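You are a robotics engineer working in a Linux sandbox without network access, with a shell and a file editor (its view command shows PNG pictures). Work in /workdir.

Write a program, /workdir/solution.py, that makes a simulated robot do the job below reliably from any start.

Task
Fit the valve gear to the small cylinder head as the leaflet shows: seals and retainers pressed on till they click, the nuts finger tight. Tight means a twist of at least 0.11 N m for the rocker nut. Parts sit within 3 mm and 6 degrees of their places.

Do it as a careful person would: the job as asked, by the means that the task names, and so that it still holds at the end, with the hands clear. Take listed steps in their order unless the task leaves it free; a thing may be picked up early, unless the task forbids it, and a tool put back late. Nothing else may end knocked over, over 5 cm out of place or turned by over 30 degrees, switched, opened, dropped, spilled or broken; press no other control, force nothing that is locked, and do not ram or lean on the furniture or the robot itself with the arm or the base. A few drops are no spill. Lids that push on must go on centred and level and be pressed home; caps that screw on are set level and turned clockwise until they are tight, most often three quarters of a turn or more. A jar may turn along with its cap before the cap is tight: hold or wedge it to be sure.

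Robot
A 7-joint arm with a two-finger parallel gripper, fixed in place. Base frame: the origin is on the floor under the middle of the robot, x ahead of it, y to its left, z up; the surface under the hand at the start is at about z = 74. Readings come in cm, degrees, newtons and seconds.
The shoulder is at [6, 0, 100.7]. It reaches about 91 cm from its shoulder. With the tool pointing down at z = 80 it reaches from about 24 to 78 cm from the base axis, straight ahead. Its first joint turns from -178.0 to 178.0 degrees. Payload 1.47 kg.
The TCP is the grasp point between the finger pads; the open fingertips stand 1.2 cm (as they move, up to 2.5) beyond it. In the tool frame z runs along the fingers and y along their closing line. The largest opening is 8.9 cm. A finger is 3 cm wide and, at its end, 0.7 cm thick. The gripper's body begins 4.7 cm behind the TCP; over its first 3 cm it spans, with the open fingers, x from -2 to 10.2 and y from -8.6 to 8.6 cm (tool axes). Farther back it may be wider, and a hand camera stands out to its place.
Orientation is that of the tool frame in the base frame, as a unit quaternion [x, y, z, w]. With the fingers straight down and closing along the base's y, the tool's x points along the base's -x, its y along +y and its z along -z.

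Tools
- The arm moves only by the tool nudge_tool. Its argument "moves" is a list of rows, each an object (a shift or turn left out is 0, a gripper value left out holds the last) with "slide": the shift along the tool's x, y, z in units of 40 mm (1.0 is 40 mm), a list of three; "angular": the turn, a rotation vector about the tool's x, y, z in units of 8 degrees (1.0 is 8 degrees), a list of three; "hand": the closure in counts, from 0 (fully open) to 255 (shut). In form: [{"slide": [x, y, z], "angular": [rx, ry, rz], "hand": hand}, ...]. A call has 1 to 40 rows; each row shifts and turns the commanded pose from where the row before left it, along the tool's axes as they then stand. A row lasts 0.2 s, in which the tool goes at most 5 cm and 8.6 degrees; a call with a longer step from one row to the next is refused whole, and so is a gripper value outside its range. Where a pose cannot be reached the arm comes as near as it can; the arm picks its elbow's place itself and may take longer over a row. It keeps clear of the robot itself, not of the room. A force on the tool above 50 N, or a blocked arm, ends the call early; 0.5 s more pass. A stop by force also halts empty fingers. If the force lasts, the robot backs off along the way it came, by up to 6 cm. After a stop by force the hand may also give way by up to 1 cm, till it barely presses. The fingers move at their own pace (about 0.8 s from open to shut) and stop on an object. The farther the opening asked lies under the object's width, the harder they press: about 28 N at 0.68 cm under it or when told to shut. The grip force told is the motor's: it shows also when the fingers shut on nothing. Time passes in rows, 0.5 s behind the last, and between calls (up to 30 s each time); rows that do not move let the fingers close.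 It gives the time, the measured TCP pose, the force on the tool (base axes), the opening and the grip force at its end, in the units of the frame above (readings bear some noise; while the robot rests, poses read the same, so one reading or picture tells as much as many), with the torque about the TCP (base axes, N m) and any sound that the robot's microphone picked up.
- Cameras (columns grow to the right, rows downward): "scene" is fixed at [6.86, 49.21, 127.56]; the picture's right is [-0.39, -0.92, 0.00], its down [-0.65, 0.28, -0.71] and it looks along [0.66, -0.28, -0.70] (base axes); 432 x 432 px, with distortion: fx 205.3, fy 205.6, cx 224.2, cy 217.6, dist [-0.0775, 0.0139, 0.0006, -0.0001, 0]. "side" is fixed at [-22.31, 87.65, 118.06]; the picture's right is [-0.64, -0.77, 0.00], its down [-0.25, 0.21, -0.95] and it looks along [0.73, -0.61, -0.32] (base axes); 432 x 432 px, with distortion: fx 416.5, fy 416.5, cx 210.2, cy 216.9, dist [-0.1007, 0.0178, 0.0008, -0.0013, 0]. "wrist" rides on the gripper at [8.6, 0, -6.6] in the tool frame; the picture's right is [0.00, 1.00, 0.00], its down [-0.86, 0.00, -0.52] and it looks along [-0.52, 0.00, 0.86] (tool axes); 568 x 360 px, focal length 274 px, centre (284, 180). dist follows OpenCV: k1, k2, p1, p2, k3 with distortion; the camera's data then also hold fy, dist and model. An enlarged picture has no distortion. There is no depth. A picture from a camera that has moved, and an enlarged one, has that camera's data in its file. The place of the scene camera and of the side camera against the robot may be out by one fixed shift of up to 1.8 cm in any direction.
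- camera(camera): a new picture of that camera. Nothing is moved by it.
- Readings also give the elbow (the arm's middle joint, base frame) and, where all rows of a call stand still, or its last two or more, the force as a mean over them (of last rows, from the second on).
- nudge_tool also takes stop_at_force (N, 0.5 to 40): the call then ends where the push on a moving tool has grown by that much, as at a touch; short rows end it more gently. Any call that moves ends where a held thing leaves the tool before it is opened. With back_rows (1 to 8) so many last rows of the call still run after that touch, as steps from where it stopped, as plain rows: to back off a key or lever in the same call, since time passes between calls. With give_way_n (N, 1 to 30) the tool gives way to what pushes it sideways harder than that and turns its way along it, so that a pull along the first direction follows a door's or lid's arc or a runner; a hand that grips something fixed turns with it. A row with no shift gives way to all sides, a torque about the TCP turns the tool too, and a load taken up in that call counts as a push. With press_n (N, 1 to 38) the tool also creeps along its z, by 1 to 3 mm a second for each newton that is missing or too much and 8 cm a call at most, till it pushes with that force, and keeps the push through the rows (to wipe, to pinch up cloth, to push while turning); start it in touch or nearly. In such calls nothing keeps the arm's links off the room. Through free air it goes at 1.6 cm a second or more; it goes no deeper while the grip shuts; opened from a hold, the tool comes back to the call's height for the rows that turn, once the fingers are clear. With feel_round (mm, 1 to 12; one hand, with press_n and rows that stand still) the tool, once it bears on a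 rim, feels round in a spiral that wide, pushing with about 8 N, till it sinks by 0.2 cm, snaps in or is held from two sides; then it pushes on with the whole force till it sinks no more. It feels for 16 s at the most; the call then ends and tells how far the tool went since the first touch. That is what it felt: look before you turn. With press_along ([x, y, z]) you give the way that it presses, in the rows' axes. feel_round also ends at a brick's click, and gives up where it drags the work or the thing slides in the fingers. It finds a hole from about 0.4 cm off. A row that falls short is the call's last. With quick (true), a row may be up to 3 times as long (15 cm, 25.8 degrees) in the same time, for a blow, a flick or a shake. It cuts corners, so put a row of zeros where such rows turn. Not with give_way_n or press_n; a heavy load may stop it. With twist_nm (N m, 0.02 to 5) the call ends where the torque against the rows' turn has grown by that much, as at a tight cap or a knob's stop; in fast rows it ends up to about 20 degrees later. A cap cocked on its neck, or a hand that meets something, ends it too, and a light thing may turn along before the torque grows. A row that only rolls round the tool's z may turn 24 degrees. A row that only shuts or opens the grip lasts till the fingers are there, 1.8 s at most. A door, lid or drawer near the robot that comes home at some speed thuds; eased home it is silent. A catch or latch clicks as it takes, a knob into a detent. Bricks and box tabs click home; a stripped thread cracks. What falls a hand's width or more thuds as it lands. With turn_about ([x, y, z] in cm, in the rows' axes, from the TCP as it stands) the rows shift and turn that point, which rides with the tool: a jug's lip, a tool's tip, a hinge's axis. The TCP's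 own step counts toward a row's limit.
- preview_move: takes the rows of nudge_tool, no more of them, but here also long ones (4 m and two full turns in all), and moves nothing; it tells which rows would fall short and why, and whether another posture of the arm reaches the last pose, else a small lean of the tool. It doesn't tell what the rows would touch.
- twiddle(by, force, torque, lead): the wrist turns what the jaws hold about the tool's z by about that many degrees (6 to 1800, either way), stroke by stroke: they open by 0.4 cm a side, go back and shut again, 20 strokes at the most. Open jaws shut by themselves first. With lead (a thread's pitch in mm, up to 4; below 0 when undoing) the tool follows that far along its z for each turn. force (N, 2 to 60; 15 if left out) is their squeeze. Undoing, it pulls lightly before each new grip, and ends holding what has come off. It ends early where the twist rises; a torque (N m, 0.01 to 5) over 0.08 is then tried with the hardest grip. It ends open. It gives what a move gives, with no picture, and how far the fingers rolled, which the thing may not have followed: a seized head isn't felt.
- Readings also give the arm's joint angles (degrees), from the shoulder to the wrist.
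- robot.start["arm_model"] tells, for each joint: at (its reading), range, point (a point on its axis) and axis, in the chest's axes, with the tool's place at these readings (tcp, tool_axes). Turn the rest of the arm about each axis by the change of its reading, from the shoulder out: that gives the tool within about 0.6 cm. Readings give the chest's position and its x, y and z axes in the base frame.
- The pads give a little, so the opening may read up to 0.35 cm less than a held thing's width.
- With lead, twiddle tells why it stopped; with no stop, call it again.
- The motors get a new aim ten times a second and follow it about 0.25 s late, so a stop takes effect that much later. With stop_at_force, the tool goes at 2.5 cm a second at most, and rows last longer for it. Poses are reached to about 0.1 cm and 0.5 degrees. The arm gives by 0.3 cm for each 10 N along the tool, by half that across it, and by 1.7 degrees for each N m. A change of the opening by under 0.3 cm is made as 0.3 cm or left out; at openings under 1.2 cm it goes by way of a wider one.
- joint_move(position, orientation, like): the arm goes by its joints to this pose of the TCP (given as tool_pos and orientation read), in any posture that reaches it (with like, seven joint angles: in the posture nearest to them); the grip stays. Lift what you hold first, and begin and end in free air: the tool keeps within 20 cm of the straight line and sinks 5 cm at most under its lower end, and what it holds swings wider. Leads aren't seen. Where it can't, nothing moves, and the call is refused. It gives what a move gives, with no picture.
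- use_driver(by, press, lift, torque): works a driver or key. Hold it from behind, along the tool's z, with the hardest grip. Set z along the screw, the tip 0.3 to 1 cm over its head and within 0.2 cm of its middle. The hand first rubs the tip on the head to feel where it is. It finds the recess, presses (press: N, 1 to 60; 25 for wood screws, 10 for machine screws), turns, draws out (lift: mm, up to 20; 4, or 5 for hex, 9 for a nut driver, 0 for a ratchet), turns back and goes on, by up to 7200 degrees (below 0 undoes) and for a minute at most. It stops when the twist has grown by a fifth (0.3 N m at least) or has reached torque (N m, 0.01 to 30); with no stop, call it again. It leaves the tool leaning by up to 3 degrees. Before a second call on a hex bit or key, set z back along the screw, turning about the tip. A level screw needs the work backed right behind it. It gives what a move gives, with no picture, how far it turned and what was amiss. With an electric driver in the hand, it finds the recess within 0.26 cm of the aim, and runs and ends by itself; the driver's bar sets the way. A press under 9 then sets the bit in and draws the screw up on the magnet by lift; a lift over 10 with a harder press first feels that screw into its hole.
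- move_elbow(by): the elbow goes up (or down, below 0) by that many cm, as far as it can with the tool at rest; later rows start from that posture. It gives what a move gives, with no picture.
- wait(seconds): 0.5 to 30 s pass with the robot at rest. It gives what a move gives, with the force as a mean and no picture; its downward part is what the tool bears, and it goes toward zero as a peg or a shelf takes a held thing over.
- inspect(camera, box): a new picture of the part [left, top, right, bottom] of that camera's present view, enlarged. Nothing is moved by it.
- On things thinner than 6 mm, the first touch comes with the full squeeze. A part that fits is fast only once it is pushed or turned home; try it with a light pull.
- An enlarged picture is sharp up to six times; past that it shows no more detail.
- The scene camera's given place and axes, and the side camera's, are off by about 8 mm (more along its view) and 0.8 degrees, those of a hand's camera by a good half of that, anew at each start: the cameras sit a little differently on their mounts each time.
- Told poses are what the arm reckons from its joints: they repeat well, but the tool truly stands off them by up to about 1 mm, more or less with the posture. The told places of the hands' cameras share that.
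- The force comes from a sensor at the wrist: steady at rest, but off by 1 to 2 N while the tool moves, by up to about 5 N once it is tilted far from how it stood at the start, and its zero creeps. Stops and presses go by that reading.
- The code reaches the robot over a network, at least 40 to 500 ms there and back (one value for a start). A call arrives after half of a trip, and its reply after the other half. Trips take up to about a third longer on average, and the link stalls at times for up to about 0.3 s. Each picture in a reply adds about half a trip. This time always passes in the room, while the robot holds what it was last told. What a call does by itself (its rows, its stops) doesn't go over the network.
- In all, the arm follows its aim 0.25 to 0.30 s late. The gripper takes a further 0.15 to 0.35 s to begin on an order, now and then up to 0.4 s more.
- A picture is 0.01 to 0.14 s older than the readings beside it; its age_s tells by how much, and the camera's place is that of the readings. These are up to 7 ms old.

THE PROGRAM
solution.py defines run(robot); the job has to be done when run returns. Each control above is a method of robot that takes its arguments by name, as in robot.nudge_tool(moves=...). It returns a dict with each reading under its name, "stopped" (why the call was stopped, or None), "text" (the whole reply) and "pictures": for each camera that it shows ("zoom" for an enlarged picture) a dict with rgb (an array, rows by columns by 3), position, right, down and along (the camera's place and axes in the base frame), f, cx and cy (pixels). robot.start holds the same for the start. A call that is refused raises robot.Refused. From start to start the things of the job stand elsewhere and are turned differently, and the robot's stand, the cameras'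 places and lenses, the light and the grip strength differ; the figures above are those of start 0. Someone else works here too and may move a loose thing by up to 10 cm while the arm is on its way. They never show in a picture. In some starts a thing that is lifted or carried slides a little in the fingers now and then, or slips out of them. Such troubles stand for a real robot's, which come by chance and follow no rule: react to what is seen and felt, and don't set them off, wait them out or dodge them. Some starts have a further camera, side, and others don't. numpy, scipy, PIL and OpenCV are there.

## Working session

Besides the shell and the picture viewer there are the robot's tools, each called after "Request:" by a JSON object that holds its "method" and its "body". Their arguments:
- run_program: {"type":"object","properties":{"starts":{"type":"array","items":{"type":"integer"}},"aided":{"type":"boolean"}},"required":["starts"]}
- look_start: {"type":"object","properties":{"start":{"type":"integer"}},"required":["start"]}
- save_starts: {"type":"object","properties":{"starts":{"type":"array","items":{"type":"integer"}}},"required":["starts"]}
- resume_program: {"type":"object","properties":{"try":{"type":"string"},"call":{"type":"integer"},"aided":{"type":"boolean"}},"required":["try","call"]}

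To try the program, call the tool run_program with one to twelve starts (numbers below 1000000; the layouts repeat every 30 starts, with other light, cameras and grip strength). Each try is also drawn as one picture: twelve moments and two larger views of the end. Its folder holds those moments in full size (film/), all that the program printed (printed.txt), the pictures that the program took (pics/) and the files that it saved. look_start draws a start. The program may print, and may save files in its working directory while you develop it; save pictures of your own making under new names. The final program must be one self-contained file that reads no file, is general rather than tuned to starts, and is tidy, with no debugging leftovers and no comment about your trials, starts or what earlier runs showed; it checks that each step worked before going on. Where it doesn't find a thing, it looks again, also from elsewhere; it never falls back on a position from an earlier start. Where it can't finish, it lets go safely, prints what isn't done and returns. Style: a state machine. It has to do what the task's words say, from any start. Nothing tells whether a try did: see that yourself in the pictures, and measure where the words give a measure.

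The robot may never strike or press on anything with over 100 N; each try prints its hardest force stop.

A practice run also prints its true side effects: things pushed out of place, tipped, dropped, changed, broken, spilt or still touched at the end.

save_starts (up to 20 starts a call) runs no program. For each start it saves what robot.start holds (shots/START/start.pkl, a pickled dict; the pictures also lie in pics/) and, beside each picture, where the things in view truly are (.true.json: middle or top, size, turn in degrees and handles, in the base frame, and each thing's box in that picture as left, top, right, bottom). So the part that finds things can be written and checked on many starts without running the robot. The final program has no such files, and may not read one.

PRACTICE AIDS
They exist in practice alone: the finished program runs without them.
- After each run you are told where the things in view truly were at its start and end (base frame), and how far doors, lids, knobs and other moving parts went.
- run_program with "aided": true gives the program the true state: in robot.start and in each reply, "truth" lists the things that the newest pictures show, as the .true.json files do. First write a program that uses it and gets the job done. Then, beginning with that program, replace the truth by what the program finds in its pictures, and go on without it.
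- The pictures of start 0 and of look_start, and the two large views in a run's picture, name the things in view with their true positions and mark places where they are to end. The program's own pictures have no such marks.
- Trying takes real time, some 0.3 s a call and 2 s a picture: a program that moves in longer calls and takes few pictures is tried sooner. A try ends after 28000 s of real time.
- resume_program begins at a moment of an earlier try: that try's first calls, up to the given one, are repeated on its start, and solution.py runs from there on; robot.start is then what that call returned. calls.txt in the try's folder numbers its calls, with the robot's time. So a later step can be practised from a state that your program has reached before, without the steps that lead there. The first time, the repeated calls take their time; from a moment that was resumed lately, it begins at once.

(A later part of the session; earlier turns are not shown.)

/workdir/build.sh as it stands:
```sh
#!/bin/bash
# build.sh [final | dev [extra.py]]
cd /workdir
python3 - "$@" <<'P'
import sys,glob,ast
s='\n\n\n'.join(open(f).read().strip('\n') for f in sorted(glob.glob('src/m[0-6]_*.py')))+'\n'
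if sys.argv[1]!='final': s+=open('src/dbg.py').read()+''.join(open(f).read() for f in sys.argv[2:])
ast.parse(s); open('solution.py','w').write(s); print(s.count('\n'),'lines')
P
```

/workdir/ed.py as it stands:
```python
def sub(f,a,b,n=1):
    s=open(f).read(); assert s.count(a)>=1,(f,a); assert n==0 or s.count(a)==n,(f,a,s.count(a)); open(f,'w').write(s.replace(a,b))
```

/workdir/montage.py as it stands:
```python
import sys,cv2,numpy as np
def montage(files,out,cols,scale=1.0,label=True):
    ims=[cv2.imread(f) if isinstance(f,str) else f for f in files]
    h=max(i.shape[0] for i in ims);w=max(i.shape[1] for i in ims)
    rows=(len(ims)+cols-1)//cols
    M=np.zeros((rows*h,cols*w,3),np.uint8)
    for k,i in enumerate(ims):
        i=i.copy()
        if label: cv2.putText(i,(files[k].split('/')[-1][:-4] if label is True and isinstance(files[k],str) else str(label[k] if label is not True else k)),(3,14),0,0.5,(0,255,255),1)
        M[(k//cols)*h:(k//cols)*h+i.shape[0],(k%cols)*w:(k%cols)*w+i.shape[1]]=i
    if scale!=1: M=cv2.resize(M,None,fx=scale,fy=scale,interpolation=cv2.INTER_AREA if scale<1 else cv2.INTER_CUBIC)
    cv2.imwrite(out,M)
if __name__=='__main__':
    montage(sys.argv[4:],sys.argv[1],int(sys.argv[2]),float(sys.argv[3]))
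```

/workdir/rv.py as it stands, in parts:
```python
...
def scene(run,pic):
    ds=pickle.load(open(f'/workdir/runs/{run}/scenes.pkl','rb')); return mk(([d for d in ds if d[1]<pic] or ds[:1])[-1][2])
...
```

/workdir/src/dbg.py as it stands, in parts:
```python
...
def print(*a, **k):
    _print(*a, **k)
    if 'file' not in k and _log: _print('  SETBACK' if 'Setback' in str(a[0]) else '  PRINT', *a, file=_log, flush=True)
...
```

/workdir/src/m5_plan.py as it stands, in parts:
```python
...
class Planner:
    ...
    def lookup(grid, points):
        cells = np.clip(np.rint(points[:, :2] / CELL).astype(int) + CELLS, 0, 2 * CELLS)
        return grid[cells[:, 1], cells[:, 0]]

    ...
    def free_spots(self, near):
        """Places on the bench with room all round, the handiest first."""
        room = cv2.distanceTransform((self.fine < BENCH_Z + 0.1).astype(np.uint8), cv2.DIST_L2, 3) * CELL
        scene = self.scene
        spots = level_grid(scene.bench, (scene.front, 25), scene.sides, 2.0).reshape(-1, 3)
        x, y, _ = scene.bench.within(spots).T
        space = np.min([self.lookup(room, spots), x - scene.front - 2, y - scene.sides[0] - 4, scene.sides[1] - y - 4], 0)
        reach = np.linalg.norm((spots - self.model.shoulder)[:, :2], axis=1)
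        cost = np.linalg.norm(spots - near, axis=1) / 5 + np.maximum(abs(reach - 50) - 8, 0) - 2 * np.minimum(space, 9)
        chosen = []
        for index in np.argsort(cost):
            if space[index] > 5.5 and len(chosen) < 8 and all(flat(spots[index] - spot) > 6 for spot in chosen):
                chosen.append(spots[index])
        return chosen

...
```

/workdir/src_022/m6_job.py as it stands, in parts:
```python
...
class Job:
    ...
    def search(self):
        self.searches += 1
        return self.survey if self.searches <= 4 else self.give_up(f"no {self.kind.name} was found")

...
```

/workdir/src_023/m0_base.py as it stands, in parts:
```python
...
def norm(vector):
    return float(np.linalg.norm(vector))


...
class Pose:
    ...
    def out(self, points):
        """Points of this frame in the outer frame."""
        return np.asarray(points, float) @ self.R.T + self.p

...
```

View /workdir/runs/025_start10/film.png

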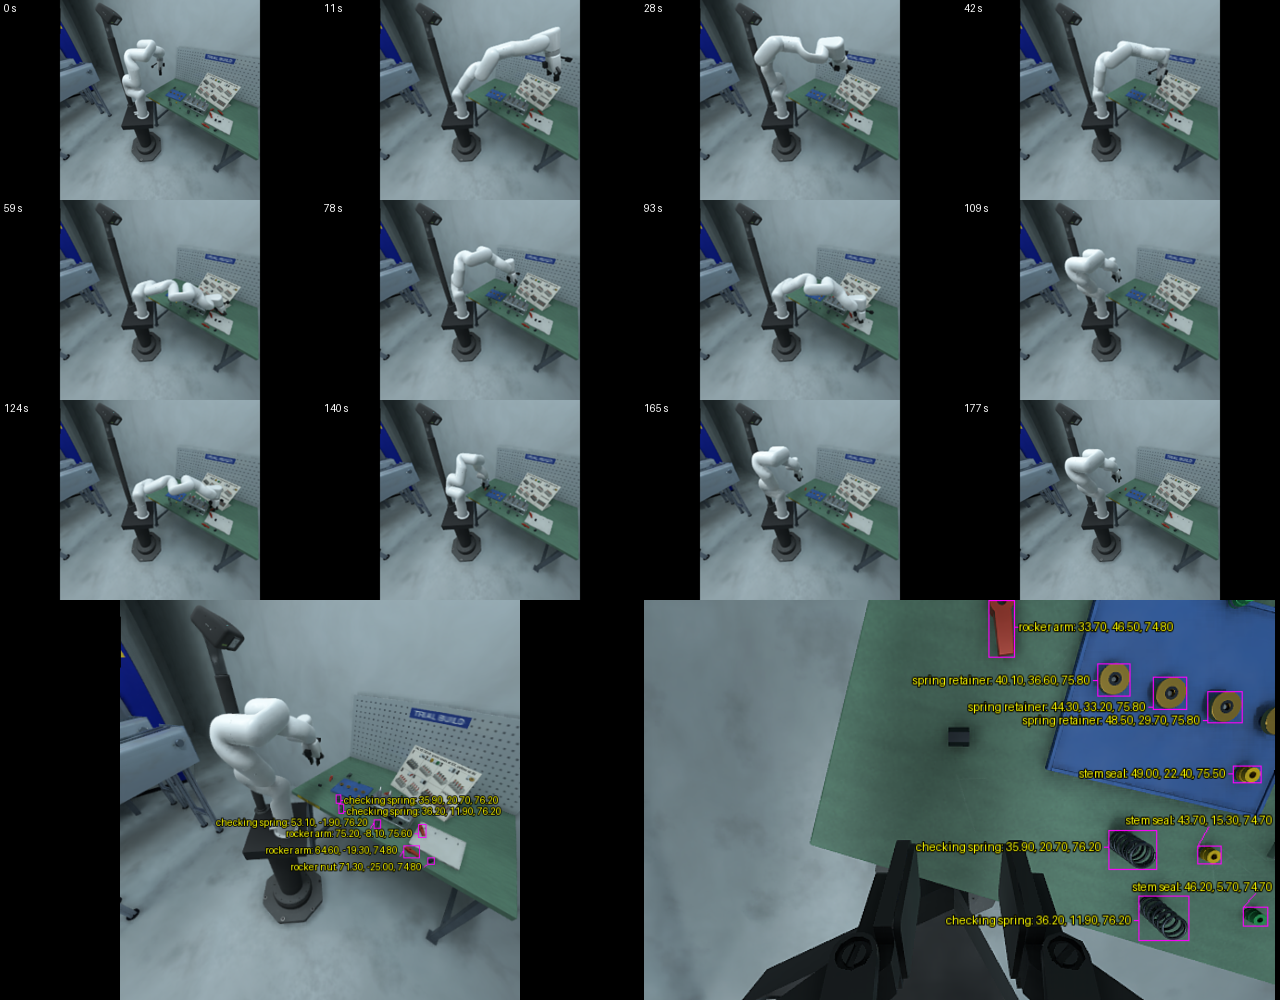

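```bash
cd /workdir && cut -c1-230 runs/025_start1/log.txt | sed -n '30,400p' | grep -v "joint p.*dq" | grep -v "^    pic" | head -190
```

```text
== choose c39 step0 visits2
== examine c39 step0 visits3
    part rocker arm/up at[ -6.33 -45.06  -0.  ] yaw-118 mf0.06 tr0
    sees rocker arm/up at[ -6.27 -44.95   0.01] yaw-119 mf0.03 tr0; nut/side at[-18.04 -44.93  -0.  ] yaw-12 mf0.13 tr0
    plan tilt35 yaw-14 r81 w7.4 up op8.7 held[-1.35  0.67  2.23] -> [12.92 29.37 -3.93] tilt35
== pick c42 step0 visits4
    c43 t50.5 nudge{'hand': 8.7} p[ -9.2  -39.96  15.22] w8.9 F[-0.3, -0.1, 0.1] 
    c45 t52.8 nudge p[ -5.65 -44.63   5.04] w8.9 F[-0.3, -0.1, 0.2] 
    c46 t57.0 nudge{'stop_at_force': 6.0} p[ -5.69 -44.58  -3.97] w8.9 F[-0.2, 0.0, 0.5] 
    c47 t58.9 nudge{'hand': 0.0} p[ -5.66 -44.61  -3.97] w7.49 F[-0.5, 0.0, 0.5] 
    c48 t60.1 nudge p[ -5.68 -44.49   4.82] w7.49 F[0.3, 0.0, -0.8] 
== set_down c48 step0 visits5
    sees 
    c55 t72.3 nudge{'stop_at_force': 6.0} p[12.9  29.31 -3.93] w7.49 F[0.0, -0.1, 0.5] 
    c56 t73.5 nudge{'hand': 8.7} p[12.89 29.32 -3.93] w8.67 F[-0.1, -0.3, 0.4] 
    c57 t74.7 nudge p[12.85 29.38  5.07] w8.67 F[0.1, -0.1, 0.4] 
== examine c57 step0 visits6
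    part rocker arm/up at[13.14 28.71  0.  ] yaw-42 mfinf tr0
    sees rocker arm/up at[13.09 28.67  0.01] yaw-42 mf0.04 tr0; spring/up at[14.64 39.75 -0.  ] yaw0 mf0.06 tr0; spring/up at[12.57 20.16 -0.  ] yaw0 mf0.03 tr0
== choose c60 step0 visits7
  PRINT target [ -6.33 -45.06  -0.  ] gone 2
== examine c60 step0 visits0
    part rocker arm/up at[ 10.18 -28.53  -0.  ] yaw-170 mf0.03 tr0
    sees rocker arm/up at[ 10.21 -28.52   0.01] yaw-169 mf0.03 tr0; rocker arm/up at[ 16.8  -19.88  -0.  ] yaw94 mf0.04 tr0; rocker arm/up at[  0.4  -30.69   0.8 ] yaw47 mf0.04 tr0
    plan tilt20 yaw10 r78 w2.15 up op3.5 held[-0.77 -0.    3.09] -> [13.32 12.19 -3.36] tilt20
== pick c63 step0 visits1
    c64 t83.0 nudge{'hand': 3.45} p[  6.01 -24.42  15.22] w3.46 F[-0.1, -0.1, 0.3] 
    c66 t85.2 nudge p[  9.9  -28.32   5.7 ] w3.46 F[-0.2, -0.2, 0.5] 
    c67 t89.6 nudge{'stop_at_force': 6.0} p[  9.97 -28.38  -3.29] w3.46 F[0.1, -0.2, 0.4] 
    c68 t91.0 nudge{'hand': 0.0} p[  9.96 -28.37  -3.3 ] w2.18 F[0.1, -0.1, 0.3] 
    c69 t92.4 nudge p[  9.98 -28.34   5.85] w0.0 F[-0.2, -0.3, 0.6] {'stop': 'stopped in row 3: the held thing left the tool; the commanded pose is now the measured one'}
  SETBACK Setback: the rocker arm has slipped.
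== recover c69 step0 visits2
    c71 t95.6 nudge{'hand': 3.45} p[  9.95 -28.34   5.86] w3.49 F[-0.2, -0.3, 0.3] 
    c72 t100.2 nudge{'stop_at_force': 15} p[  9.91 -28.32  15.77] w3.49 F[-0.1, -0.3, 0.4] 
== survey c73 step0 visits3
    fit_head (array([56.46, 14.07, 80.56]), 45.03, 'shift', array([0.  , 0.03, 0.02]), [12, 11, 12, 11, 12]) 
    scene -20.9 (np.float64(-60.7), np.float64(60.70000000000002)) ['tray/up at[-4.99 28.07 -0.21] yaw45 mf0.13 tr0', 'tray/up at[ -5.01 -27.95   0.03] yaw45 mf0.14 tr0'] leaflet/up at[20.2   9.93  0.01] yaw33 mf0.09 tr0 [2, 2, 4,
== choose c97 step0 visits4
  PRINT target [ 10.16 -28.56  -0.  ] gone 2
== examine c97 step0 visits0
    part rocker arm/up at[ 16.82 -19.91   0.  ] yaw94 mf0.04 tr0
    sees rocker arm/up at[ 16.86 -19.99   0.01] yaw93 mf0.03 tr0; rocker arm/up at[  6.64 -26.18   0.  ] yaw113 mf0.04 tr0
    plan tilt50 yaw65 r77 w2.15 up op4.7 held[-1.64  0.    2.86] -> [-7.05 46.77 -3.47] tilt50
== pick c100 step0 visits1
    c101 t129.1 nudge{'hand': 4.72} p[ 12.08 -16.36  15.2 ] w4.67 F[0.0, -0.3, 0.3] 
    c103 t132.5 nudge p[ 15.89 -20.45   5.6 ] w4.67 F[0.1, -0.2, 0.2] 
    c104 t136.9 nudge{'stop_at_force': 6.0} p[ 15.89 -20.42  -3.31] w4.67 F[0.1, -0.2, 0.3] 
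    c105 t138.3 nudge{'hand': 0.0} p[ 15.91 -20.43  -3.4 ] w2.11 F[0.0, -0.1, 0.4] 
    c106 t139.7 nudge p[ 15.89 -20.47   5.7 ] w0.0 F[0.3, 0.0, 0.4] {'stop': 'stopped in row 3: the held thing left the tool; the commanded pose is now the measured one'}
  SETBACK Setback: the rocker arm has slipped.
== recover c106 step0 visits2
    c108 t142.9 nudge{'hand': 4.72} p[ 15.88 -20.46   5.66] w4.77 F[0.1, -0.3, 0.1] 
    c109 t148.5 nudge{'stop_at_force': 15} p[ 15.86 -20.48  15.87] w4.77 F[0.1, -0.2, 0.2] 
== survey c110 step0 visits3
    fit_head (array([56.44, 14.07, 80.58]), 45.01, 'shift', array([-0.02,  0.01,  0.02]), [11, 10, 12, 11, 12]) 
    scene -20.9 (np.float64(-60.7), np.float64(60.70000000000002)) ['tray/up at[ -5.   -27.92   0.07] yaw45 mf0.14 tr0', 'tray/up at[-4.97 28.05 -0.23] yaw45 mf0.12 tr0'] leaflet/up at[20.18  9.88  0.01] yaw34 mf0.10 tr0 [2, 2, 4,
== choose c134 step0 visits4
== examine c134 step0 visits5
    part rocker arm/up at[ 16.78 -20.07  -0.  ] yaw88 mf0.04 tr0
    sees rocker arm/up at[ 16.83 -20.13   0.01] yaw88 mf0.03 tr0; rocker arm/up at[  6.63 -26.16   0.  ] yaw113 mf0.04 tr0
    plan tilt35 yaw59 r77 w2.15 up op4.7 held[-1.35  0.    3.  ] -> [13.11 11.33 -3.35] tilt35
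== pick c137 step0 visits6
    c138 t178.5 nudge{'hand': 4.72} p[ 11.97 -16.55  15.19] w4.77 F[0.1, -0.3, 0.3] 
    c140 t181.6 nudge p[ 16.26 -20.36   5.67] w4.77 F[0.1, -0.3, 0.4] 
    c141 t185.8 nudge{'stop_at_force': 6.0} p[ 16.17 -20.31  -3.35] w4.77 F[0.2, -0.2, 0.4] 
    c142 t187.8 nudge{'hand': 0.0} p[ 16.17 -20.32  -3.31] w2.11 F[0.4, 0.0, 0.9] 
    c143 t189.7 nudge p[ 16.25 -20.38   5.52] w2.11 F[0.0, -0.3, 0.1] 
== set_down c143 step0 visits7
    sees 
    c150 t203.1 nudge{'stop_at_force': 6.0} p[13.12 11.31 -3.26] w2.11 F[0.1, -0.1, 2.3] 
    c151 t204.5 nudge{'hand': 4.72} p[13.12 11.32 -3.42] w4.74 F[0.1, -0.4, 0.2] 
    c152 t205.8 nudge p[13.11 11.41  5.61] w4.74 F[0.0, 0.0, 0.3] 
== examine c152 step0 visits8
    part rocker arm/up at[12.96 10.73  0.  ] yaw-59 mfinf tr0
    sees yellow seal/up at[ 9.76  3.58 -0.  ] yaw0 mf0.03 tr0; rocker arm/up at[12.95 10.68  0.01] yaw-47 mf0.03 tr0; spring/up at[12.51 20.16 -0.01] yaw0 mf0.06 tr0
== choose c155 step0 visits9
  PRINT target [ 16.8  -19.93  -0.  ] gone 3
== examine c155 step0 visits0
    part nut/side at[-18.01 -44.92  -0.  ] yaw165 mf0.16 tr0
    sees nut/side at[-18.1  -44.94  -0.  ] yaw159 mf0.05 tr0
    plan tilt20 yaw2 r75 w1.85 side op3.2 held[ 0.9  -0.    2.69] -> [-9.56 46.91 -3.58] tilt20
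== pick c158 step0 visits1
    c159 t216.6 nudge{'hand': 3.15} p[-20.09 -39.38  15.13] w3.14 F[0.0, -0.1, 0.2] 
    c161 t218.7 nudge p[-18.39 -44.23   5.41] w3.14 F[0.0, -0.2, 0.3] 
    c162 t222.9 nudge{'stop_at_force': 6.0} p[-18.42 -44.28  -3.54] w3.14 F[-0.1, -0.3, 0.4] 
    c163 t224.3 nudge{'hand': 0.0} p[-18.43 -44.28  -3.55] w1.82 F[-0.1, -0.4, 0.2] 
    c164 t225.7 nudge p[-18.35 -44.32   5.48] w0.0 F[0.1, -0.3, 0.3] {'stop': 'stopped in row 3: the held thing left the tool; the commanded pose is now the measured one'}
  SETBACK Setback: the nut has slipped.
== recover c164 step0 visits2
    c166 t228.7 nudge{'hand': 3.15} p[-18.35 -44.32   5.47] w3.2 F[0.1, -0.2, 0.3] 
    c167 t233.5 nudge{'stop_at_force': 15} p[-18.35 -44.33  15.82] w3.2 F[0.0, -0.2, 0.2] 
== survey c168 step0 visits3
    fit_head (array([56.45, 14.08, 80.58]), 45.02, 'shift', array([ 0.01,  0.01, -0.  ]), [12, 12, 12, 11, 12]) 
    scene -20.9 (np.float64(-60.6), np.float64(60.70000000000002)) ['tray/up at[-5.01 28.06 -0.19] yaw45 mf0.09 tr0', 'tray/up at[ -4.98 -27.94   0.09] yaw45 mf0.12 tr0'] leaflet/up at[20.19  9.87  0.02] yaw34 mf0.11 tr0 [2, 2, 4,
== choose c192 step0 visits4
== examine c192 step0 visits5
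    part nut/side at[-18.67 -42.89  -0.  ] yaw11 mf0.12 tr0
    sees nut/side at[-18.74 -42.99  -0.  ] yaw10 mf0.04 tr0
    plan tilt20 yaw34 r73 w1.85 side op3.2 held[-0.98  0.    2.  ] -> [-7.57 47.03 -3.57] tilt20
== pick c195 step0 visits6
    c196 t262.4 nudge{'hand': 3.15} p[-20.82 -37.34  15.18] w3.2 F[-0.1, -0.2, 0.4] 
    c198 t264.9 nudge p[-19.36 -42.52   5.45] w3.2 F[-0.2, -0.2, 0.3] 
    c199 t269.1 nudge{'stop_at_force': 6.0} p[-19.35 -42.52  -3.56] w3.2 F[0.2, -0.3, 0.5] 
    c200 t270.3 nudge{'hand': 0.0} p[-19.36 -42.51  -3.58] w1.82 F[0.1, -0.3, 0.5] 
    c201 t271.6 nudge p[-19.33 -42.45   5.42] w1.82 F[0.1, -0.3, 0.1] 
== set_down c201 step0 visits7
    sees green seal/up at[ 1.43 44.82 -0.  ] yaw0 mf0.03 tr0
    c206 t282.3 nudge{'stop_at_force': 6.0} p[-7.58 47.05 -3.53] w1.82 F[-0.1, -0.3, 0.2] 
    c207 t283.5 nudge{'hand': 3.15} p[-7.56 47.07 -3.52] w3.17 F[0.0, -0.4, 0.3] 
    c208 t284.7 nudge p[-7.61 47.06  5.49] w3.17 F[0.0, -0.3, 0.1] 
== examine c208 step0 visits8
    part nut/side at[-6.9 47.4  0. ] yaw74 mfinf tr0
    sees retainer/up at[-5.   36.03  1.27] yaw0 mf0.07 tr0; green seal/down at[ 1.44 44.77 -0.  ] yaw0 mf0.03 tr0; nut/side at[-6.9  47.47 -0.  ] yaw73 mf0.04 tr0
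== choose c211 step0 visits9
  PRINT target [-18.07 -44.97  -0.  ] gone 3
END 20
```

```bash
cd /workdir && cat > t_slips.py <<'E'
import sys,re,glob,collections
rows=[]
for d in sorted(glob.glob('runs/02[1-9]_*')+glob.glob('runs/03*')):
    try: lines=open(d+'/log.txt').read().split('\n')
    except: continue
    plan=None; n=0; out=[]; state=''; part=''; lifted=None
    for i,l in enumerate(lines):
        if l.startswith('== '): state=l.split()[1]
        if l.startswith('    part '): part=l.split(' at')[0].strip()[5:]
        if l.startswith('    plan '): plan=l.split()[1]
        if state=='pick' and "'hand': 0.0" in l:
            n+=1; t0=float(re.search(r' t([\d.]+) ',l).group(1)); rows.append([d,part,plan,0]); done=False
        m=re.search(r' t([\d.]+) .* w0\.0 ',l)
        if m and rows and rows[-1][0]==d and not done and "'hand'" not in l and state in('pick','bring','set_down','thread'):
            done=True; rows[-1][3]=1; out.append(f"#{n} {part} {plan} {state} +{float(m.group(1))-t0:.0f}s")
    print(d[5:],n,'picks;',' | '.join(out))
c=collections.Counter((r[2]!='tilt0',r[3]) for r in rows); print(c)
E
python3 t_slips.py
```

```text
021_start0 4 picks; 
022_start0 32 picks; 
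022_start13 18 picks; 
022_start2 4 picks; 
022_start8 17 picks; 
023_start32 11 picks; #11 spring/up tilt0 pick +1s
023_start33 40 picks; 
023_start37 31 picks; 
023_start38 31 picks; 
023_start39 42 picks; 
023_start40 47 picks; #8 spring/up tilt0 bring +3s | #15 retainer/up tilt0 pick +1s | #19 retainer/up tilt0 bring +3s | #39 nut/side tilt0 pick +2s
023_start43 43 picks; #24 rocker arm/up tilt0 pick +2s
023_start46 44 picks; 
023_start53 33 picks; #22 rocker arm/up tilt0 set_down +17s
023_start57 23 picks; #19 rocker arm/up tilt0 pick +2s
023_start58 25 picks; 
023_start59 42 picks; 
024_start1 0 picks; 
024_start11 0 picks; 
024_start12 0 picks; 
024_start17 0 picks; 
024_start18 0 picks; 
024_start20 0 picks; 
024_start22 0 picks; 
024_start24 0 picks; 
024_start26 0 picks; 
024_start5 0 picks; 
024_start6 0 picks; 
025_start1 6 picks; #2 rocker arm/up tilt20 pick +1s | #3 rocker arm/up tilt50 pick +1s | #5 nut/side tilt20 pick +1s
025_start10 4 picks; #2 nut/side tilt20 set_down +9s
025_start13 4 picks; 
025_start20 3 picks; 
025_start25 4 picks; 
025_start3 4 picks; 
Counter({(False, 0): 351, (True, 0): 149, (False, 1): 8, (True, 1): 4})
```

```bash
cd /workdir && for s in 20 25; do echo "#### $s"; cut -c1-250 runs/025_start$s/log.txt | sed -n '30,400p' | grep -v "joint p.*dq" | grep -v "^    pic" | grep -v "nudge p" | grep -v "== choose"; done
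```

```text
#### 20
    fit_head (array([63.49, 28.21, 80.54]), 45.02, 'shift', array([ 0.33, -0.23,  0.09]), [11, 12, 12, 12, 11, 12, 11, 12]) [ 0.17 -0.2   0.02  0.28  0.06  0.32]
    scene -20.799999999999997 (np.float64(-60.7), np.float64(60.70000000000002)) ['tray/up at[-4.99 28.05 -0.22] yaw45 mf0.12 tr0', 'tray/up at[ -4.98 -27.97  -0.01] yaw45 mf0.11 tr0'] leaflet/up at[12.77  8.19  0.05] yaw47 mf0.13 tr0 [2, 2, 4, 4, 4,
== examine c45 step0 visits3
    part rocker arm/up at[ 13.96 -17.7   -0.  ] yaw76 mf0.03 tr0
    sees rocker arm/up at[ 14.06 -17.81   0.01] yaw75 mf0.04 tr0
    plan tilt50 yaw38 r84 w2.15 up op5.0 held[-2.21 -0.    2.17] -> [-10.49  47.46  -3.45] tilt50
== pick c48 step0 visits4
    c49 t62.2 nudge{'hand': 5.0} p[  8.74 -15.01  15.21] w5.0 F[0.7, -0.3, -0.2] 
    c52 t69.7 nudge{'stop_at_force': 6.0} p[ 13.88 -17.84  -3.36] w5.0 F[0.8, -1.1, -0.3] 
    c53 t71.4 nudge{'hand': 0.0} p[ 13.84 -17.9   -3.38] w2.08 F[1.2, -1.2, -0.1] 
== set_down c54 step0 visits5
    sees yellow seal/up at[-3.28 43.82 -0.  ] yaw0 mf0.02 tr0
    c61 t85.3 nudge{'stop_at_force': 6.0} p[-10.47  47.47  -3.37] w2.08 F[0.8, -1.3, -0.3] 
    c62 t86.8 nudge{'hand': 5.0} p[-10.48  47.47  -3.39] w5.0 F[0.9, -0.7, 0.0] 
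== examine c63 step0 visits6
    part rocker arm/up at[-10.28  47.58   0.  ] yaw73 mfinf tr0
    sees yellow seal/up at[-3.29 43.8   0.  ] yaw0 mf0.02 tr0; rocker arm/up at[-10.26  47.56   0.  ] yaw84 mf0.03 tr0
  PRINT target [ 13.96 -17.7   -0.  ] gone 2
== examine c66 step0 visits0
    part rocker arm/up at[-15.06 -44.89  -0.  ] yaw-120 mf0.04 tr0
    sees rocker arm/up at[-15.01 -44.87   0.01] yaw-119 mf0.03 tr0; nut/side at[ -9.06 -35.55   0.8 ] yaw75 mf0.12 tr0
    plan tilt35 yaw-19 r80 w7.4 up op8.7 held[-1.35  0.67  2.23] -> [-10.84 -46.51  -3.94] tilt35
== pick c70 step0 visits1
    c71 t100.7 nudge{'hand': 8.7} p[-18.4  -39.98  15.25] w8.67 F[0.4, -0.2, -0.1] 
    c74 t107.5 nudge{'stop_at_force': 6.0} p[-14.48 -44.48  -3.99] w8.67 F[0.3, -0.3, -0.1] 
    c75 t109.5 nudge{'hand': 0.0} p[-14.48 -44.47  -3.97] w7.48 F[0.1, -0.2, -0.2] 
== set_down c76 step0 visits2
    sees 
    c80 t118.9 nudge{'stop_at_force': 6.0} p[-10.82 -46.49  -3.93] w7.48 F[0.4, -0.4, 0.8] 
    c81 t121.0 nudge{'hand': 8.7} p[-10.84 -46.44  -3.93] w8.67 F[0.2, -0.6, -0.5] 
== examine c82 step0 visits3
    part rocker arm/up at[-11.27 -47.05   0.  ] yaw-99 mfinf tr0
    sees rocker arm/up at[-11.29 -47.08   0.01] yaw-99 mf0.04 tr0
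  PRINT target [-15.06 -44.89  -0.  ] gone 2
== examine c85 step0 visits0
    part nut/side at[ -9.06 -35.55   0.8 ] yaw75 mf0.12 tr0
    sees nut/side at[ -8.96 -35.55   0.8 ] yaw76 mf0.04 tr0; nut/side at[ -4.9  -24.88   0.8 ] yaw100 mf0.10 tr0; nut/side at[-19.33 -37.06  -0.  ] yaw33 mf0.06 tr0
    plan tilt20 yaw-12 r76 w2.0 side op3.3 held[-0.04  1.    2.34] -> [ 8.48 45.05 -3.54] tilt20
== pick c88 step0 visits1
    c89 t132.1 nudge{'hand': 3.3} p[-13.09 -31.27  15.98] w3.28 F[0.1, -0.4, -0.3] 
    c92 t138.5 nudge{'stop_at_force': 6.0} p[ -9.33 -34.96  -2.74] w3.28 F[0.5, -0.3, -0.1] 
    c93 t140.2 nudge{'hand': 0.0} p[ -9.33 -34.96  -2.73] w1.99 F[0.5, -0.4, -0.1] 
== set_down c94 step0 visits2
    sees spring/up at[15.54 39.92 -0.  ] yaw0 mf0.04 tr0
    c101 t154.3 nudge{'stop_at_force': 6.0} p[ 8.43 45.05 -3.55] w1.99 F[0.4, -0.9, 0.3] 
    c102 t155.6 nudge{'hand': 3.3} p[ 8.43 45.05 -3.55] w3.36 F[0.6, -0.3, 0.1] 
== examine c103 step0 visits3
    part nut/side at[ 9.2 45.3  0. ] yaw154 mfinf tr0
    sees spring/up at[15.62 40.01  0.  ] yaw0 mf0.02 tr0; nut/side at[ 9.16 45.28 -0.  ] yaw-25 mf0.03 tr0
  PRINT target [ -9.06 -35.55   0.8 ] gone 2
END 20
#### 25
== examine c39 step0 visits3
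    part nut/side at[ 16.81 -29.84  -0.  ] yaw8 mf0.14 tr0
    sees rocker arm/up at[  6.43 -31.19  -0.01] yaw53 mf0.12 tr0; nut/side at[ 16.87 -29.79  -0.  ] yaw14 mf0.06 tr0
    plan tilt35 yaw59 r76 w2.0 side op3.8 held[-0.62 -1.    2.34] -> [-11.5  -48.21  -3.48] tilt35
== pick c42 step0 visits4
    c43 t62.7 nudge{'hand': 3.8} p[ 11.26 -27.85  15.22] w3.84 F[-0.2, -0.3, -0.5] 
    c46 t71.0 nudge{'stop_at_force': 6.0} p[ 16.21 -30.29  -3.48] w3.84 F[-0.4, -0.1, -1.9] 
    c47 t72.7 nudge{'hand': 0.0} p[ 16.24 -30.35  -3.52] w2.0 F[-0.6, -0.4, -2.2] 
== set_down c48 step0 visits5
    sees 
    c52 t83.9 nudge{'stop_at_force': 6.0} p[-11.57 -48.18  -3.49] w2.0 F[0.2, -0.5, -0.5] 
    c53 t85.4 nudge{'hand': 3.8} p[-11.58 -48.17  -3.48] w3.84 F[0.2, -0.3, -0.4] 
== examine c54 step0 visits6
    part nut/side at[-10.9 -48.8   0. ] yaw-90 mfinf tr0
    sees rocker arm/up at[ -6.  -35.9   0.8] yaw-57 mf0.04 tr0; nut/side at[-10.94 -48.79  -0.  ] yaw89 mf0.05 tr0
  PRINT target [ 16.81 -29.84  -0.  ] gone 2
== examine c57 step0 visits0
    part rocker arm/up at[  4.04 -47.68  -0.01] yaw-3 mf0.05 tr0
    sees rocker arm/up at[  4.12 -47.7    0.01] yaw-3 mf0.03 tr0
    plan tilt20 yaw-12 r74 w2.15 up op3.5 held[-0.77  0.    3.09] -> [ -2.7  -46.96  -3.37] tilt20
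== pick c60 step0 visits1
    c61 t98.2 nudge{'hand': 3.45} p[ -0.71 -44.2   15.22] w3.44 F[0.3, -0.4, -0.3] 
    c64 t105.5 nudge{'stop_at_force': 6.0} p[  3.95 -47.47  -3.32] w3.44 F[0.5, -0.2, -0.3] 
    c65 t107.2 nudge{'hand': 0.0} p[  3.94 -47.45  -3.33] w2.16 F[0.2, -0.1, -0.4] 
== set_down c66 step0 visits2
    sees nut/side at[ -0.82 -37.65   0.8 ] yaw119 mf0.09 tr0; nut/side at[-11.09 -48.82  -0.  ] yaw90 mf0.13 tr0
    c70 t116.8 nudge{'stop_at_force': 6.0} p[ -2.7  -46.99  -3.35] w2.16 F[0.0, -0.1, 0.1] 
    c71 t118.3 nudge{'hand': 3.45} p[ -2.71 -46.98  -3.36] w3.44 F[-0.1, -0.3, -0.6] 
== examine c72 step0 visits3
    part rocker arm/up at[ -2.44 -47.17   0.  ] yaw6 mfinf tr0
    sees rocker arm/up at[ -2.48 -47.16   0.01] yaw6 mf0.03 tr0; nut/side at[ -0.72 -37.65   0.8 ] yaw120 mf0.08 tr0; nut/side at[-10.92 -48.83  -0.01] yaw89 mf0.08 tr0
  PRINT target [  4.04 -47.68  -0.01] gone 2
== examine c75 step0 visits0
    part rocker arm/up at[  6.43 -31.19  -0.01] yaw53 mf0.12 tr0
    sees rocker arm/up at[  6.42 -31.22   0.01] yaw52 mf0.05 tr0; nut/side at[ -0.67 -37.63   0.8 ] yaw118 mf0.05 tr0
    plan tilt20 yaw30 r67 w2.15 up op3.5 held[-0.77  0.    3.09] -> [ 13.34 -30.89  -3.37] tilt20
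== pick c78 step0 visits1
    c79 t129.7 nudge{'hand': 3.45} p[  1.04 -28.82  15.23] w3.44 F[-0.1, 0.0, -0.5] 
    c82 t137.4 nudge{'stop_at_force': 6.0} p[  6.1  -31.23  -3.32] w3.44 F[-0.4, -0.5, -1.0] 
    c83 t139.1 nudge{'hand': 0.0} p[  6.09 -31.21  -3.3 ] w2.16 F[0.2, -0.3, -0.5] 
== set_down c84 step0 visits2
    sees 
    c88 t149.1 nudge{'stop_at_force': 6.0} p[ 13.35 -30.91  -3.32] w2.16 F[0.0, -0.5, -0.7] 
    c89 t150.9 nudge{'hand': 3.45} p[ 13.37 -30.91  -3.31] w3.44 F[-0.1, -0.5, -0.5] 
== examine c90 step0 visits3
    part rocker arm/up at[ 13.65 -31.01   0.  ] yaw24 mfinf tr0
    sees rocker arm/up at[ 13.55 -30.83   0.01] yaw25 mf0.03 tr0
  PRINT target [  6.43 -31.19  -0.01] gone 2
== examine c93 step0 visits0
    part nut/side at[ -0.67 -37.63   0.8 ] yaw118 mf0.05 tr0
    sees rocker arm/up at[ -2.48 -47.16   0.01] yaw6 mf0.03 tr0; rocker arm/up at[ -5.96 -35.93   0.8 ] yaw-57 mf0.02 tr0; nut/side at[ -0.7  -37.61   0.8 ] yaw119 mf0.08 tr0
    plan tilt0 yaw-74 r65 w1.85 side op3.2 held[0.1  0.   2.01] -> [-4.82 46.3  -3.75] tilt0
== pick c96 step0 visits1
    c97 t164.4 nudge{'hand': 3.15} p[ -5.64 -34.56  16.  ] w3.16 F[-0.1, -0.3, -0.8] 
    c102 t174.6 nudge{'stop_at_force': 6.0} p[ -0.94 -38.46  -2.94] w3.16 F[-0.2, 0.1, -0.2] 
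    c103 t176.2 nudge{'hand': 0.0} p[ -0.94 -38.46  -2.94] w1.84 F[-0.1, 0.2, 0.1] 
== set_down c104 step0 visits2
    sees nut/side at[-12.12  43.02   0.01] yaw166 mf0.19 tr0
    c111 t193.0 nudge{'stop_at_force': 6.0} p[-4.83 46.32 -3.74] w1.84 F[-0.3, 0.3, -0.8] 
    c112 t194.7 nudge{'hand': 3.15} p[-4.84 46.31 -3.74] w3.12 F[-0.3, 0.3, -0.5] 
== examine c113 step0 visits3
    part nut/side at[-4.9 47.2  0. ] yaw140 mfinf tr0
    sees nut/side at[-4.89 47.22 -0.01] yaw-39 mf0.08 tr0
  PRINT target [ -0.82 -37.65   0.8 ] gone 2
END 20
```

```bash
cd /workdir && python3 - <<'E'
from ed import sub
sub('src/m5_plan.py','''        """Places on the bench with room all round, the handiest first."""
''','''        """Places on the bench with room all round; those that are near, easy to reach and far from the edges first."""
''')
sub('src/m5_plan.py','''        space = np.min([self.lookup(room, spots), x - scene.front - 2, y - scene.sides[0] - 4, scene.sides[1] - y - 4], 0)
        reach = np.linalg.norm((spots - self.model.shoulder)[:, :2], axis=1)
        cost = np.linalg.norm(spots - near, axis=1) / 5 + np.maximum(abs(reach - 50) - 8, 0) - 2 * np.minimum(space, 9)
''','''        inland = np.min([x - scene.front, y - scene.sides[0], scene.sides[1] - y], axis=0)
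        space = np.minimum(self.lookup(room, spots), inland - 3)
        reach = np.linalg.norm((spots - self.model.shoulder)[:, :2], axis=1)
        cost = (np.linalg.norm(spots - near, axis=1) / 5 + np.maximum(abs(reach - 52) - 10, 0)
                - 2 * np.minimum(space, 9) - 0.6 * np.minimum(inland, 22))
''')
E
./build.sh dev; cat sim.py | head -80
```

```text
1798 lines
# offline planning simulator: sim.py slip_prob seed layouts...
import rv
from rv import *
LAY=pickle.load(open('layouts.pkl','rb'))
class Fake:
    class Refused(Exception): pass
    def __init__(s,lay,rng,slip):
        s.start=pickle.load(open(f'shots/{lay}/start.pkl','rb')); s.K=Kinematics(s.start); s.q=np.array(s.start['joint angles'],float); s.pose=s.K.tool; s.w=8.88
        s.rng=rng; s.slip=slip; s.notes=[]; s.t=0; s.job=None; s.held=None
    def reply(s): return {'tool_pos':s.pose.p,'orientation':Rotation.from_matrix(s.pose.R).as_quat(),'joint angles':s.q,'width':s.w,'stopped':None}
    def wait(s,seconds): s.t+=1; return s.reply()
    def maybe_slip(s,a,b):
        if s.held is None or s.rng.random()>s.slip: return
        p=a.toward(b,s.rng.random()).p; kind=s.held.kind; s.held=None; s.w=0.0; S=s.job.scene
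        W=mk(s.d); W.parts=s.world; P=Planner(s.K,W)
        for i in range(500):
            xy=p[:2]+s.rng.normal(0,4+i*.03,2); st=kind.stances[s.rng.integers(len(kind.stances))]
            if kind is SPRING: st=kind.stances[1]
            z=TRAY_FLOOR if S.tray_under(np.r_[xy,74]) else BENCH_Z
            q=Part(kind,st,Pose.level(*xy,z,s.rng.uniform(-180,180)),.03,True)
            loc=S.bench.within(q.hull); pts=np.concatenate([q.hull+(q.middle-q.hull)*f for f in (.15,.4,.7,1)])
            if loc[:,0].min()>S.front and abs(loc[:,1]).max()<59 and P.lookup(P.fine,pts).max()<z+.3: break
        s.world.append(q); s.notes.append(f'[drop {kind.name[:6]}/{st.name} {S.bench.within(q.frame.p)[:2].round(0)}]')
    def joint_move(s,position,orientation,like):
        a=s.pose; s.t+=2+np.abs(np.array(like)-s.q).max()/40; s.pose=Pose(np.array(position),Rotation.from_quat(orientation).as_matrix()); s.q=np.array(like); s.maybe_slip(a,s.pose); return s.reply()
    def nudge_tool(s,moves,**k):
        s.t+=1+.2*len(moves)
        for m in moves:
            if 'hand' in m:
                s.w=8.88*(1-m['hand']/255); j=s.job
                if m['hand']==255 and j.plan:
                    near=min(s.world,key=lambda q:flat(q.middle-s.pose.p)); s.world.remove(near); s.held=near; s.w=j.plan.grasp.width
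                elif s.held is not None:
                    if s.pose.p[2]<82 and flat(s.pose.p-j.head.p)>6 and s.state=='set_down':
                        q=j.grasp.landing(s.pose); q=q.at(q.frame@Pose.level(*s.rng.normal(0,.3,2),0,s.rng.normal(0,6))); q.misfit=.03; q.sure=True; s.world.append(q)
                    s.held=None
            else: s.pose=s.pose@Pose(np.array(m['slide'])*4,turn(np.array(m.get('angular',[0,0,0]))*8))
        q=s.K.solve(s.pose,s.q,0.0)
        if q is None: s.notes.append(f'[UNREACH {s.state} r{flat(s.pose.p-s.K.shoulder):.0f} z{s.pose.p[2]:.0f}]')
        else: s.q=q
        return s.reply()
class V: pass
def simulate(lay,slip,seed,verbose=False):
    rng=np.random.default_rng(seed*100+lay); R=Fake(lay,rng,slip); R.d=LAY[lay]; J=R.job=Job(R); S=mk(R.d); R.world=list(mk(R.d).parts); J.scene=S; J.head=S.head
    for q in R.world+S.parts:
        if q.kind is RETAINER: q.stance=RETAINER.stances[0]
    def view(point=None,half=0.):
        v=V(); v.point=point; v.half=half; v.tool=J.arm.pose; R.t+=2; return v
    J.camera.view=view
    def update(v):
        seen=[q.at(q.frame) for q in R.world if flat(q.middle-v.point)<v.half*1.2]
        for k in list(S.parts):
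            for q in seen:
                if q.distance(k)<1.4: q.tries=k.tries
            if flat(k.middle-v.point)<v.half*1.2 or any(q.distance(k)<1.4 for q in seen): S.parts.remove(k)
        S.parts+=seen; return [(q,None) for q in seen]
    S.update=update; S.trays_moved=lambda v:False; S.detect=lambda v:[]
    S.measure=lambda v,p:p
    J.centre_on=lambda g:True
    rv.fit_head=lambda views,head,calibrate=False:head
    rv.find_top=lambda v,p,k,r:(p,3.)
    def survey(): update(view(S.head.p,200)); R.t+=60; return J.choose
    def thread():
        J.arm.slide(J.seated()); J.let_go(); J.arm.rise(CLEAR_Z-J.arm.aim.p[2]); R.t+=20; return J.tick_off
    J.survey=survey; J.thread=thread
    rv.print=lambda *a:R.notes.append('<'+a[0][:70]+'>') if 'is fitted' not in a[0] else None
    tr0=J.travel
    def travel(pose,planner):
        ok=tr0(pose,planner)
        if not ok and R.state in('pick','set_down','bring'): R.notes.append(f'NOWAY({R.state} q{J.arm.joints.round(0).astype(int).tolist()} to r{flat(pose.p-J.shoulder):.0f} z{pose.p[2]:.0f} y{wrap(pose.yaw-bearing(pose.p-J.shoulder)):.0f} ik{R.K.solve(pose) is not None})')
        return ok
    J.travel=travel
    st=J.choose; picks=0; t0=time.process_time()
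    while st:
        R.state=was=st.__name__; t1=time.process_time(); st=J.advance(st)
        if st and st.__name__=='pick':
            picks+=1; g=J.plan.grasp
            if verbose or J.visits[J.pick]>=3+(slip>0): R.notes.append(f"{g.part.kind.name[:6]}/{g.part.stance.name}:t{g.tilt}y{wrap(g.yaw-bearing(g.pose.p-J.shoulder)):.0f}"+(f'>{J.plan.tilt}' if J.plan.release else '')+('(way)' if J.in_the_way else ''))
        elif was=='examine' and st and st.__name__ in('examine','choose'):
            q=Planner.last; n=f'NOPLAN({q.kind.name[:6]}/{q.stance.name}{S.bench.within(q.frame.p)[:2].round(0)} y{q.frame.yaw:.0f} r{flat(q.frame.p-J.shoulder):.0f})'
```

```bash
cd /workdir && export OMP_NUM_THREADS=1 OPENBLAS_NUM_THREADS=1; (time python3 sim.py 0 1 $(seq 0 14) > /tmp/a.txt 2>&1) 2>/tmp/ta & python3 sim.py 0 1 $(seq 15 29) > /tmp/b.txt 2>&1; wait; cut -c1-220 /tmp/a.txt /tmp/b.txt; cat /tmp/ta
```

```text
0 OK  picks29 t1438 cpu4 
1 OK  picks31 t1547 cpu4 
2 OK  picks30 t1457 cpu4 
3 OK  picks30 t1466 cpu4 
4 FAIL picks54 t1859 cpu139 cpu:examine11 spring/up:t20y6>20 cpu:examine11 spring/up:t35y7>35 spring/up:t35y5>35 spring/up:t20y5>20 cpu:examine12 spring/up:t20y3>20 cpu:examine11 spring/up:t20y-0>20 cpu:examine12 spring/
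5 OK  picks30 t1481 cpu5 
6 OK  picks29 t1431 cpu6 yellow/up:t0y5
7 OK  picks30 t1459 cpu5 
8 OK  picks32 t1521 cpu7 NOPLAN(yellow/side[16. 34.] y-136 r74) NOPLAN(spring/up[15. 36.] y0 r74)
9 OK  picks29 t1447 cpu4 
10 OK  picks31 t1533 cpu5 
11 OK  picks27 t1364 cpu5 
12 OK  picks29 t1452 cpu6 
13 OK  picks31 t1488 cpu6 
14 OK  picks30 t1466 cpu5 green /up:t0y31
15 OK  picks31 t1508 cpu5 
16 OK  picks29 t1450 cpu5 
17 OK  picks32 t1527 cpu9 yellow/up:t0y19
18 OK  picks29 t1451 cpu4 
19 OK  picks29 t1419 cpu4 
20 OK  picks33 t1588 cpu5 
21 OK  picks28 t1435 cpu3 
22 OK  picks35 t1649 cpu17 yellow/up:t0y3 yellow/side:t40y48>-32 yellow/up:t0y3
23 OK  picks27 t1365 cpu3 
24 OK  picks33 t1601 cpu4 
25 OK  picks32 t1518 cpu5 
26 OK  picks35 t1600 cpu5 nut/side:t0y3>0 nut/side:t0y-5>0 nut/side:t45y-104>-29 nut/up:t0y-9
27 OK  picks32 t1600 cpu7 NOWAY(set_down q[58, 49, 0, 58, 0, 73, -2] to r59 z87 y0 ikTrue) <Setback: there is no way to the next place.> NOWAY(set_down q[58, 51, 0, 42, 0, 87, -2] to r59 z87 y0 ikTrue) <Setback: there is
28 OK  picks29 t1445 cpu4 
29 OK  picks28 t1436 cpu4 NOWAY(set_down q[-19, 57, 4, 55, 10, 52, -39] to r64 z85 y-45 ikTrue) <Setback: there is no way to the next place.> NOWAY(set_down q[-19, 57, 3, 38, 9, 69, -36] to r64 z85 y-45 ikTrue) <Setback:

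real	3m28.937s
user	3m24.027s
sys	0m4.250s
```

```bash
cd /workdir && grep -E "^(4|27|29|26|22) " /tmp/a.txt /tmp/b.txt | cut -c1-900; sed -n 80,120p sim.py; sed -n 1,60p rv.py
```

```text
/tmp/a.txt:4 FAIL picks54 t1859 cpu139 cpu:examine11 spring/up:t20y6>20 cpu:examine11 spring/up:t35y7>35 spring/up:t35y5>35 spring/up:t20y5>20 cpu:examine12 spring/up:t20y3>20 cpu:examine11 spring/up:t20y-0>20 cpu:examine12 spring/up:t20y-6>20 cpu:examine13 spring/up:t35y-2>35 spring/up:t35y2>35 spring/up:t20y-4>20 cpu:examine13 spring/up:t20y-1>20 cpu:examine12 spring/up:t0y1 rocker/down:t0y-44>0 rocker/down:t0y-46>0 rocker/down:t0y-44>0 rocker/down:t0y-45>0 rocker/down:t0y-40>0 rocker/down:t10y-47>10 rocker/down:t20y-4>20 rocker/down:t20y-3>20 rocker/down:t20y5>20 rocker/down:t20y1>20 rocker/down:t20y-10>20 rocker/down:t20y6>20 rocker/down:t20y3>20 rocker/down:t20y-7>20 rocker/down:t20y4>20 rocker/down:t20y8>20 rocker/down:t20y-4>20 rocker/down:t20y-1>20 rocker/down:t20y0>20 rocker/down:t20y-5>20 rocker/down:t20y-4>20 rocker/down:t20y-2>20 rocker/down:t20y-4>20 rocker/down:t20y1>20 <St
/tmp/b.txt:22 OK  picks35 t1649 cpu17 yellow/up:t0y3 yellow/side:t40y48>-32 yellow/up:t0y3
/tmp/b.txt:26 OK  picks35 t1600 cpu5 nut/side:t0y3>0 nut/side:t0y-5>0 nut/side:t45y-104>-29 nut/up:t0y-9
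/tmp/b.txt:27 OK  picks32 t1600 cpu7 NOWAY(set_down q[58, 49, 0, 58, 0, 73, -2] to r59 z87 y0 ikTrue) <Setback: there is no way to the next place.> NOWAY(set_down q[58, 51, 0, 42, 0, 87, -2] to r59 z87 y0 ikTrue) <Setback: there is no way to the next place.> NOWAY(bring q[5, 30, 0, 95, 0, 55, -4] to r50 z94 y-51 ikTrue) <Setback: there is no way to the next place.>
/tmp/b.txt:29 OK  picks28 t1436 cpu4 NOWAY(set_down q[-19, 57, 4, 55, 10, 52, -39] to r64 z85 y-45 ikTrue) <Setback: there is no way to the next place.> NOWAY(set_down q[-19, 57, 3, 38, 9, 69, -36] to r64 z85 y-45 ikTrue) <Setback: there is no way to the next place.>
            q=Planner.last; n=f'NOPLAN({q.kind.name[:6]}/{q.stance.name}{S.bench.within(q.frame.p)[:2].round(0)} y{q.frame.yaw:.0f} r{flat(q.frame.p-J.shoulder):.0f})'
            if n not in R.notes: R.notes.append(n); FAIL.append((lay,q.kind.name,q.kind.stances.index(q.stance),q.frame.p,q.frame.yaw))
        if time.process_time()-t1>8: R.notes.append(f'cpu:{was}{time.process_time()-t1:.0f}')
        if time.process_time()-t0>400: break
    print(lay,'OK ' if not J.steps else 'FAIL',f'picks{picks} t{R.t:.0f} cpu{time.process_time()-t0:.0f}',' '.join(R.notes)[:900].replace('  ',' '),flush=True)
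FAIL=[]
_plan=Planner.plan
def plan(self,part,station): Planner.last=part; return _plan(self,part,station)
Planner.plan=plan
if __name__=='__main__':
    for lay in [int(a) for a in sys.argv[3:]] or range(30): simulate(lay,float(sys.argv[1]),int(sys.argv[2]),len(sys.argv)==4)
# rebuild views / scenes from a run
import sys,glob,pickle,time,re
import numpy as np,cv2
from montage import montage
np.set_printoptions(suppress=True,linewidth=200,precision=2)
exec('\n\n'.join(open(f).read() for f in sorted(glob.glob('/workdir/src/m[0-6]_*.py'))))
def view(run,n):
    d=pickle.load(open(f'/workdir/runs/{run}/v{n:03d}.pkl','rb'))
    v=View(dict(rgb=cv2.imdecode(d['rgb'],1),f=d['f'],cx=d['c'][0]+.5,cy=d['c'][1]+.5),Pose(*d['tool']),d['width'],d['error']); v.truth=d['truth']; v.state=d['state']; return v
ALL={k.name:k for k in KINDS+(TRAY,LEAFLET)}
def part(t): k=ALL[t[0]]; return Part(k,k.stances[t[1]],Pose.level(*t[2],t[3]),t[4],t[5]>=18,t[6])
def mk(d):
    S=Scene.__new__(Scene); S.head=Pose.level(*d['head'][0],d['head'][1]); S.bench=Pose.level(*S.head.p[:2],BENCH_Z,S.head.yaw)
    S.bench_colour=d['colour']; S.front=d['front']; S.sides=d['sides']; S.trays={k:part(t) for k,t in d['trays'].items()}; S.leaflet=d['leaflet'] and part(d['leaflet'])
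    S.load=None; S.misses=[]; S.parts=[part(t) for t in d['parts']]; S.stacks=[[ALL[n] for n in st] for st in d['stacks']]; return S
def scene(run,pic):
    ds=pickle.load(open(f'/workdir/runs/{run}/scenes.pkl','rb')); return mk(([d for d in ds if d[1]<pic] or ds[:1])[-1][2])
def pics(run,state):
    out=[];st=None
    for l in open(f'/workdir/runs/{run}/log.txt'):
        if m:=re.match(r'== (\w+) c\d+ step(\d+)',l): st,step=m[1],int(m[2])
        elif (m:=re.match(r'\s+pic(\d+) half(\S+)',l)) and st==state: out.append((int(m[1]),step,float(m[2])))
    return out
def bgr(v): return np.ascontiguousarray(v.rgb[...,::-1])
def poly(im,v,pts,c=(255,255,255),hull=True):
    p=np.clip(v.project(pts),-3000,3000).astype(np.float32)
    cv2.polylines(im,[((cv2.convexHull(p) if hull else p)*8).astype(np.int32)],True,c,1,cv2.LINE_AA,3)
def kin(run): return Kinematics(pickle.load(open(f'/workdir/shots/{int(run.split("start")[1])%30}/start.pkl','rb')))
```

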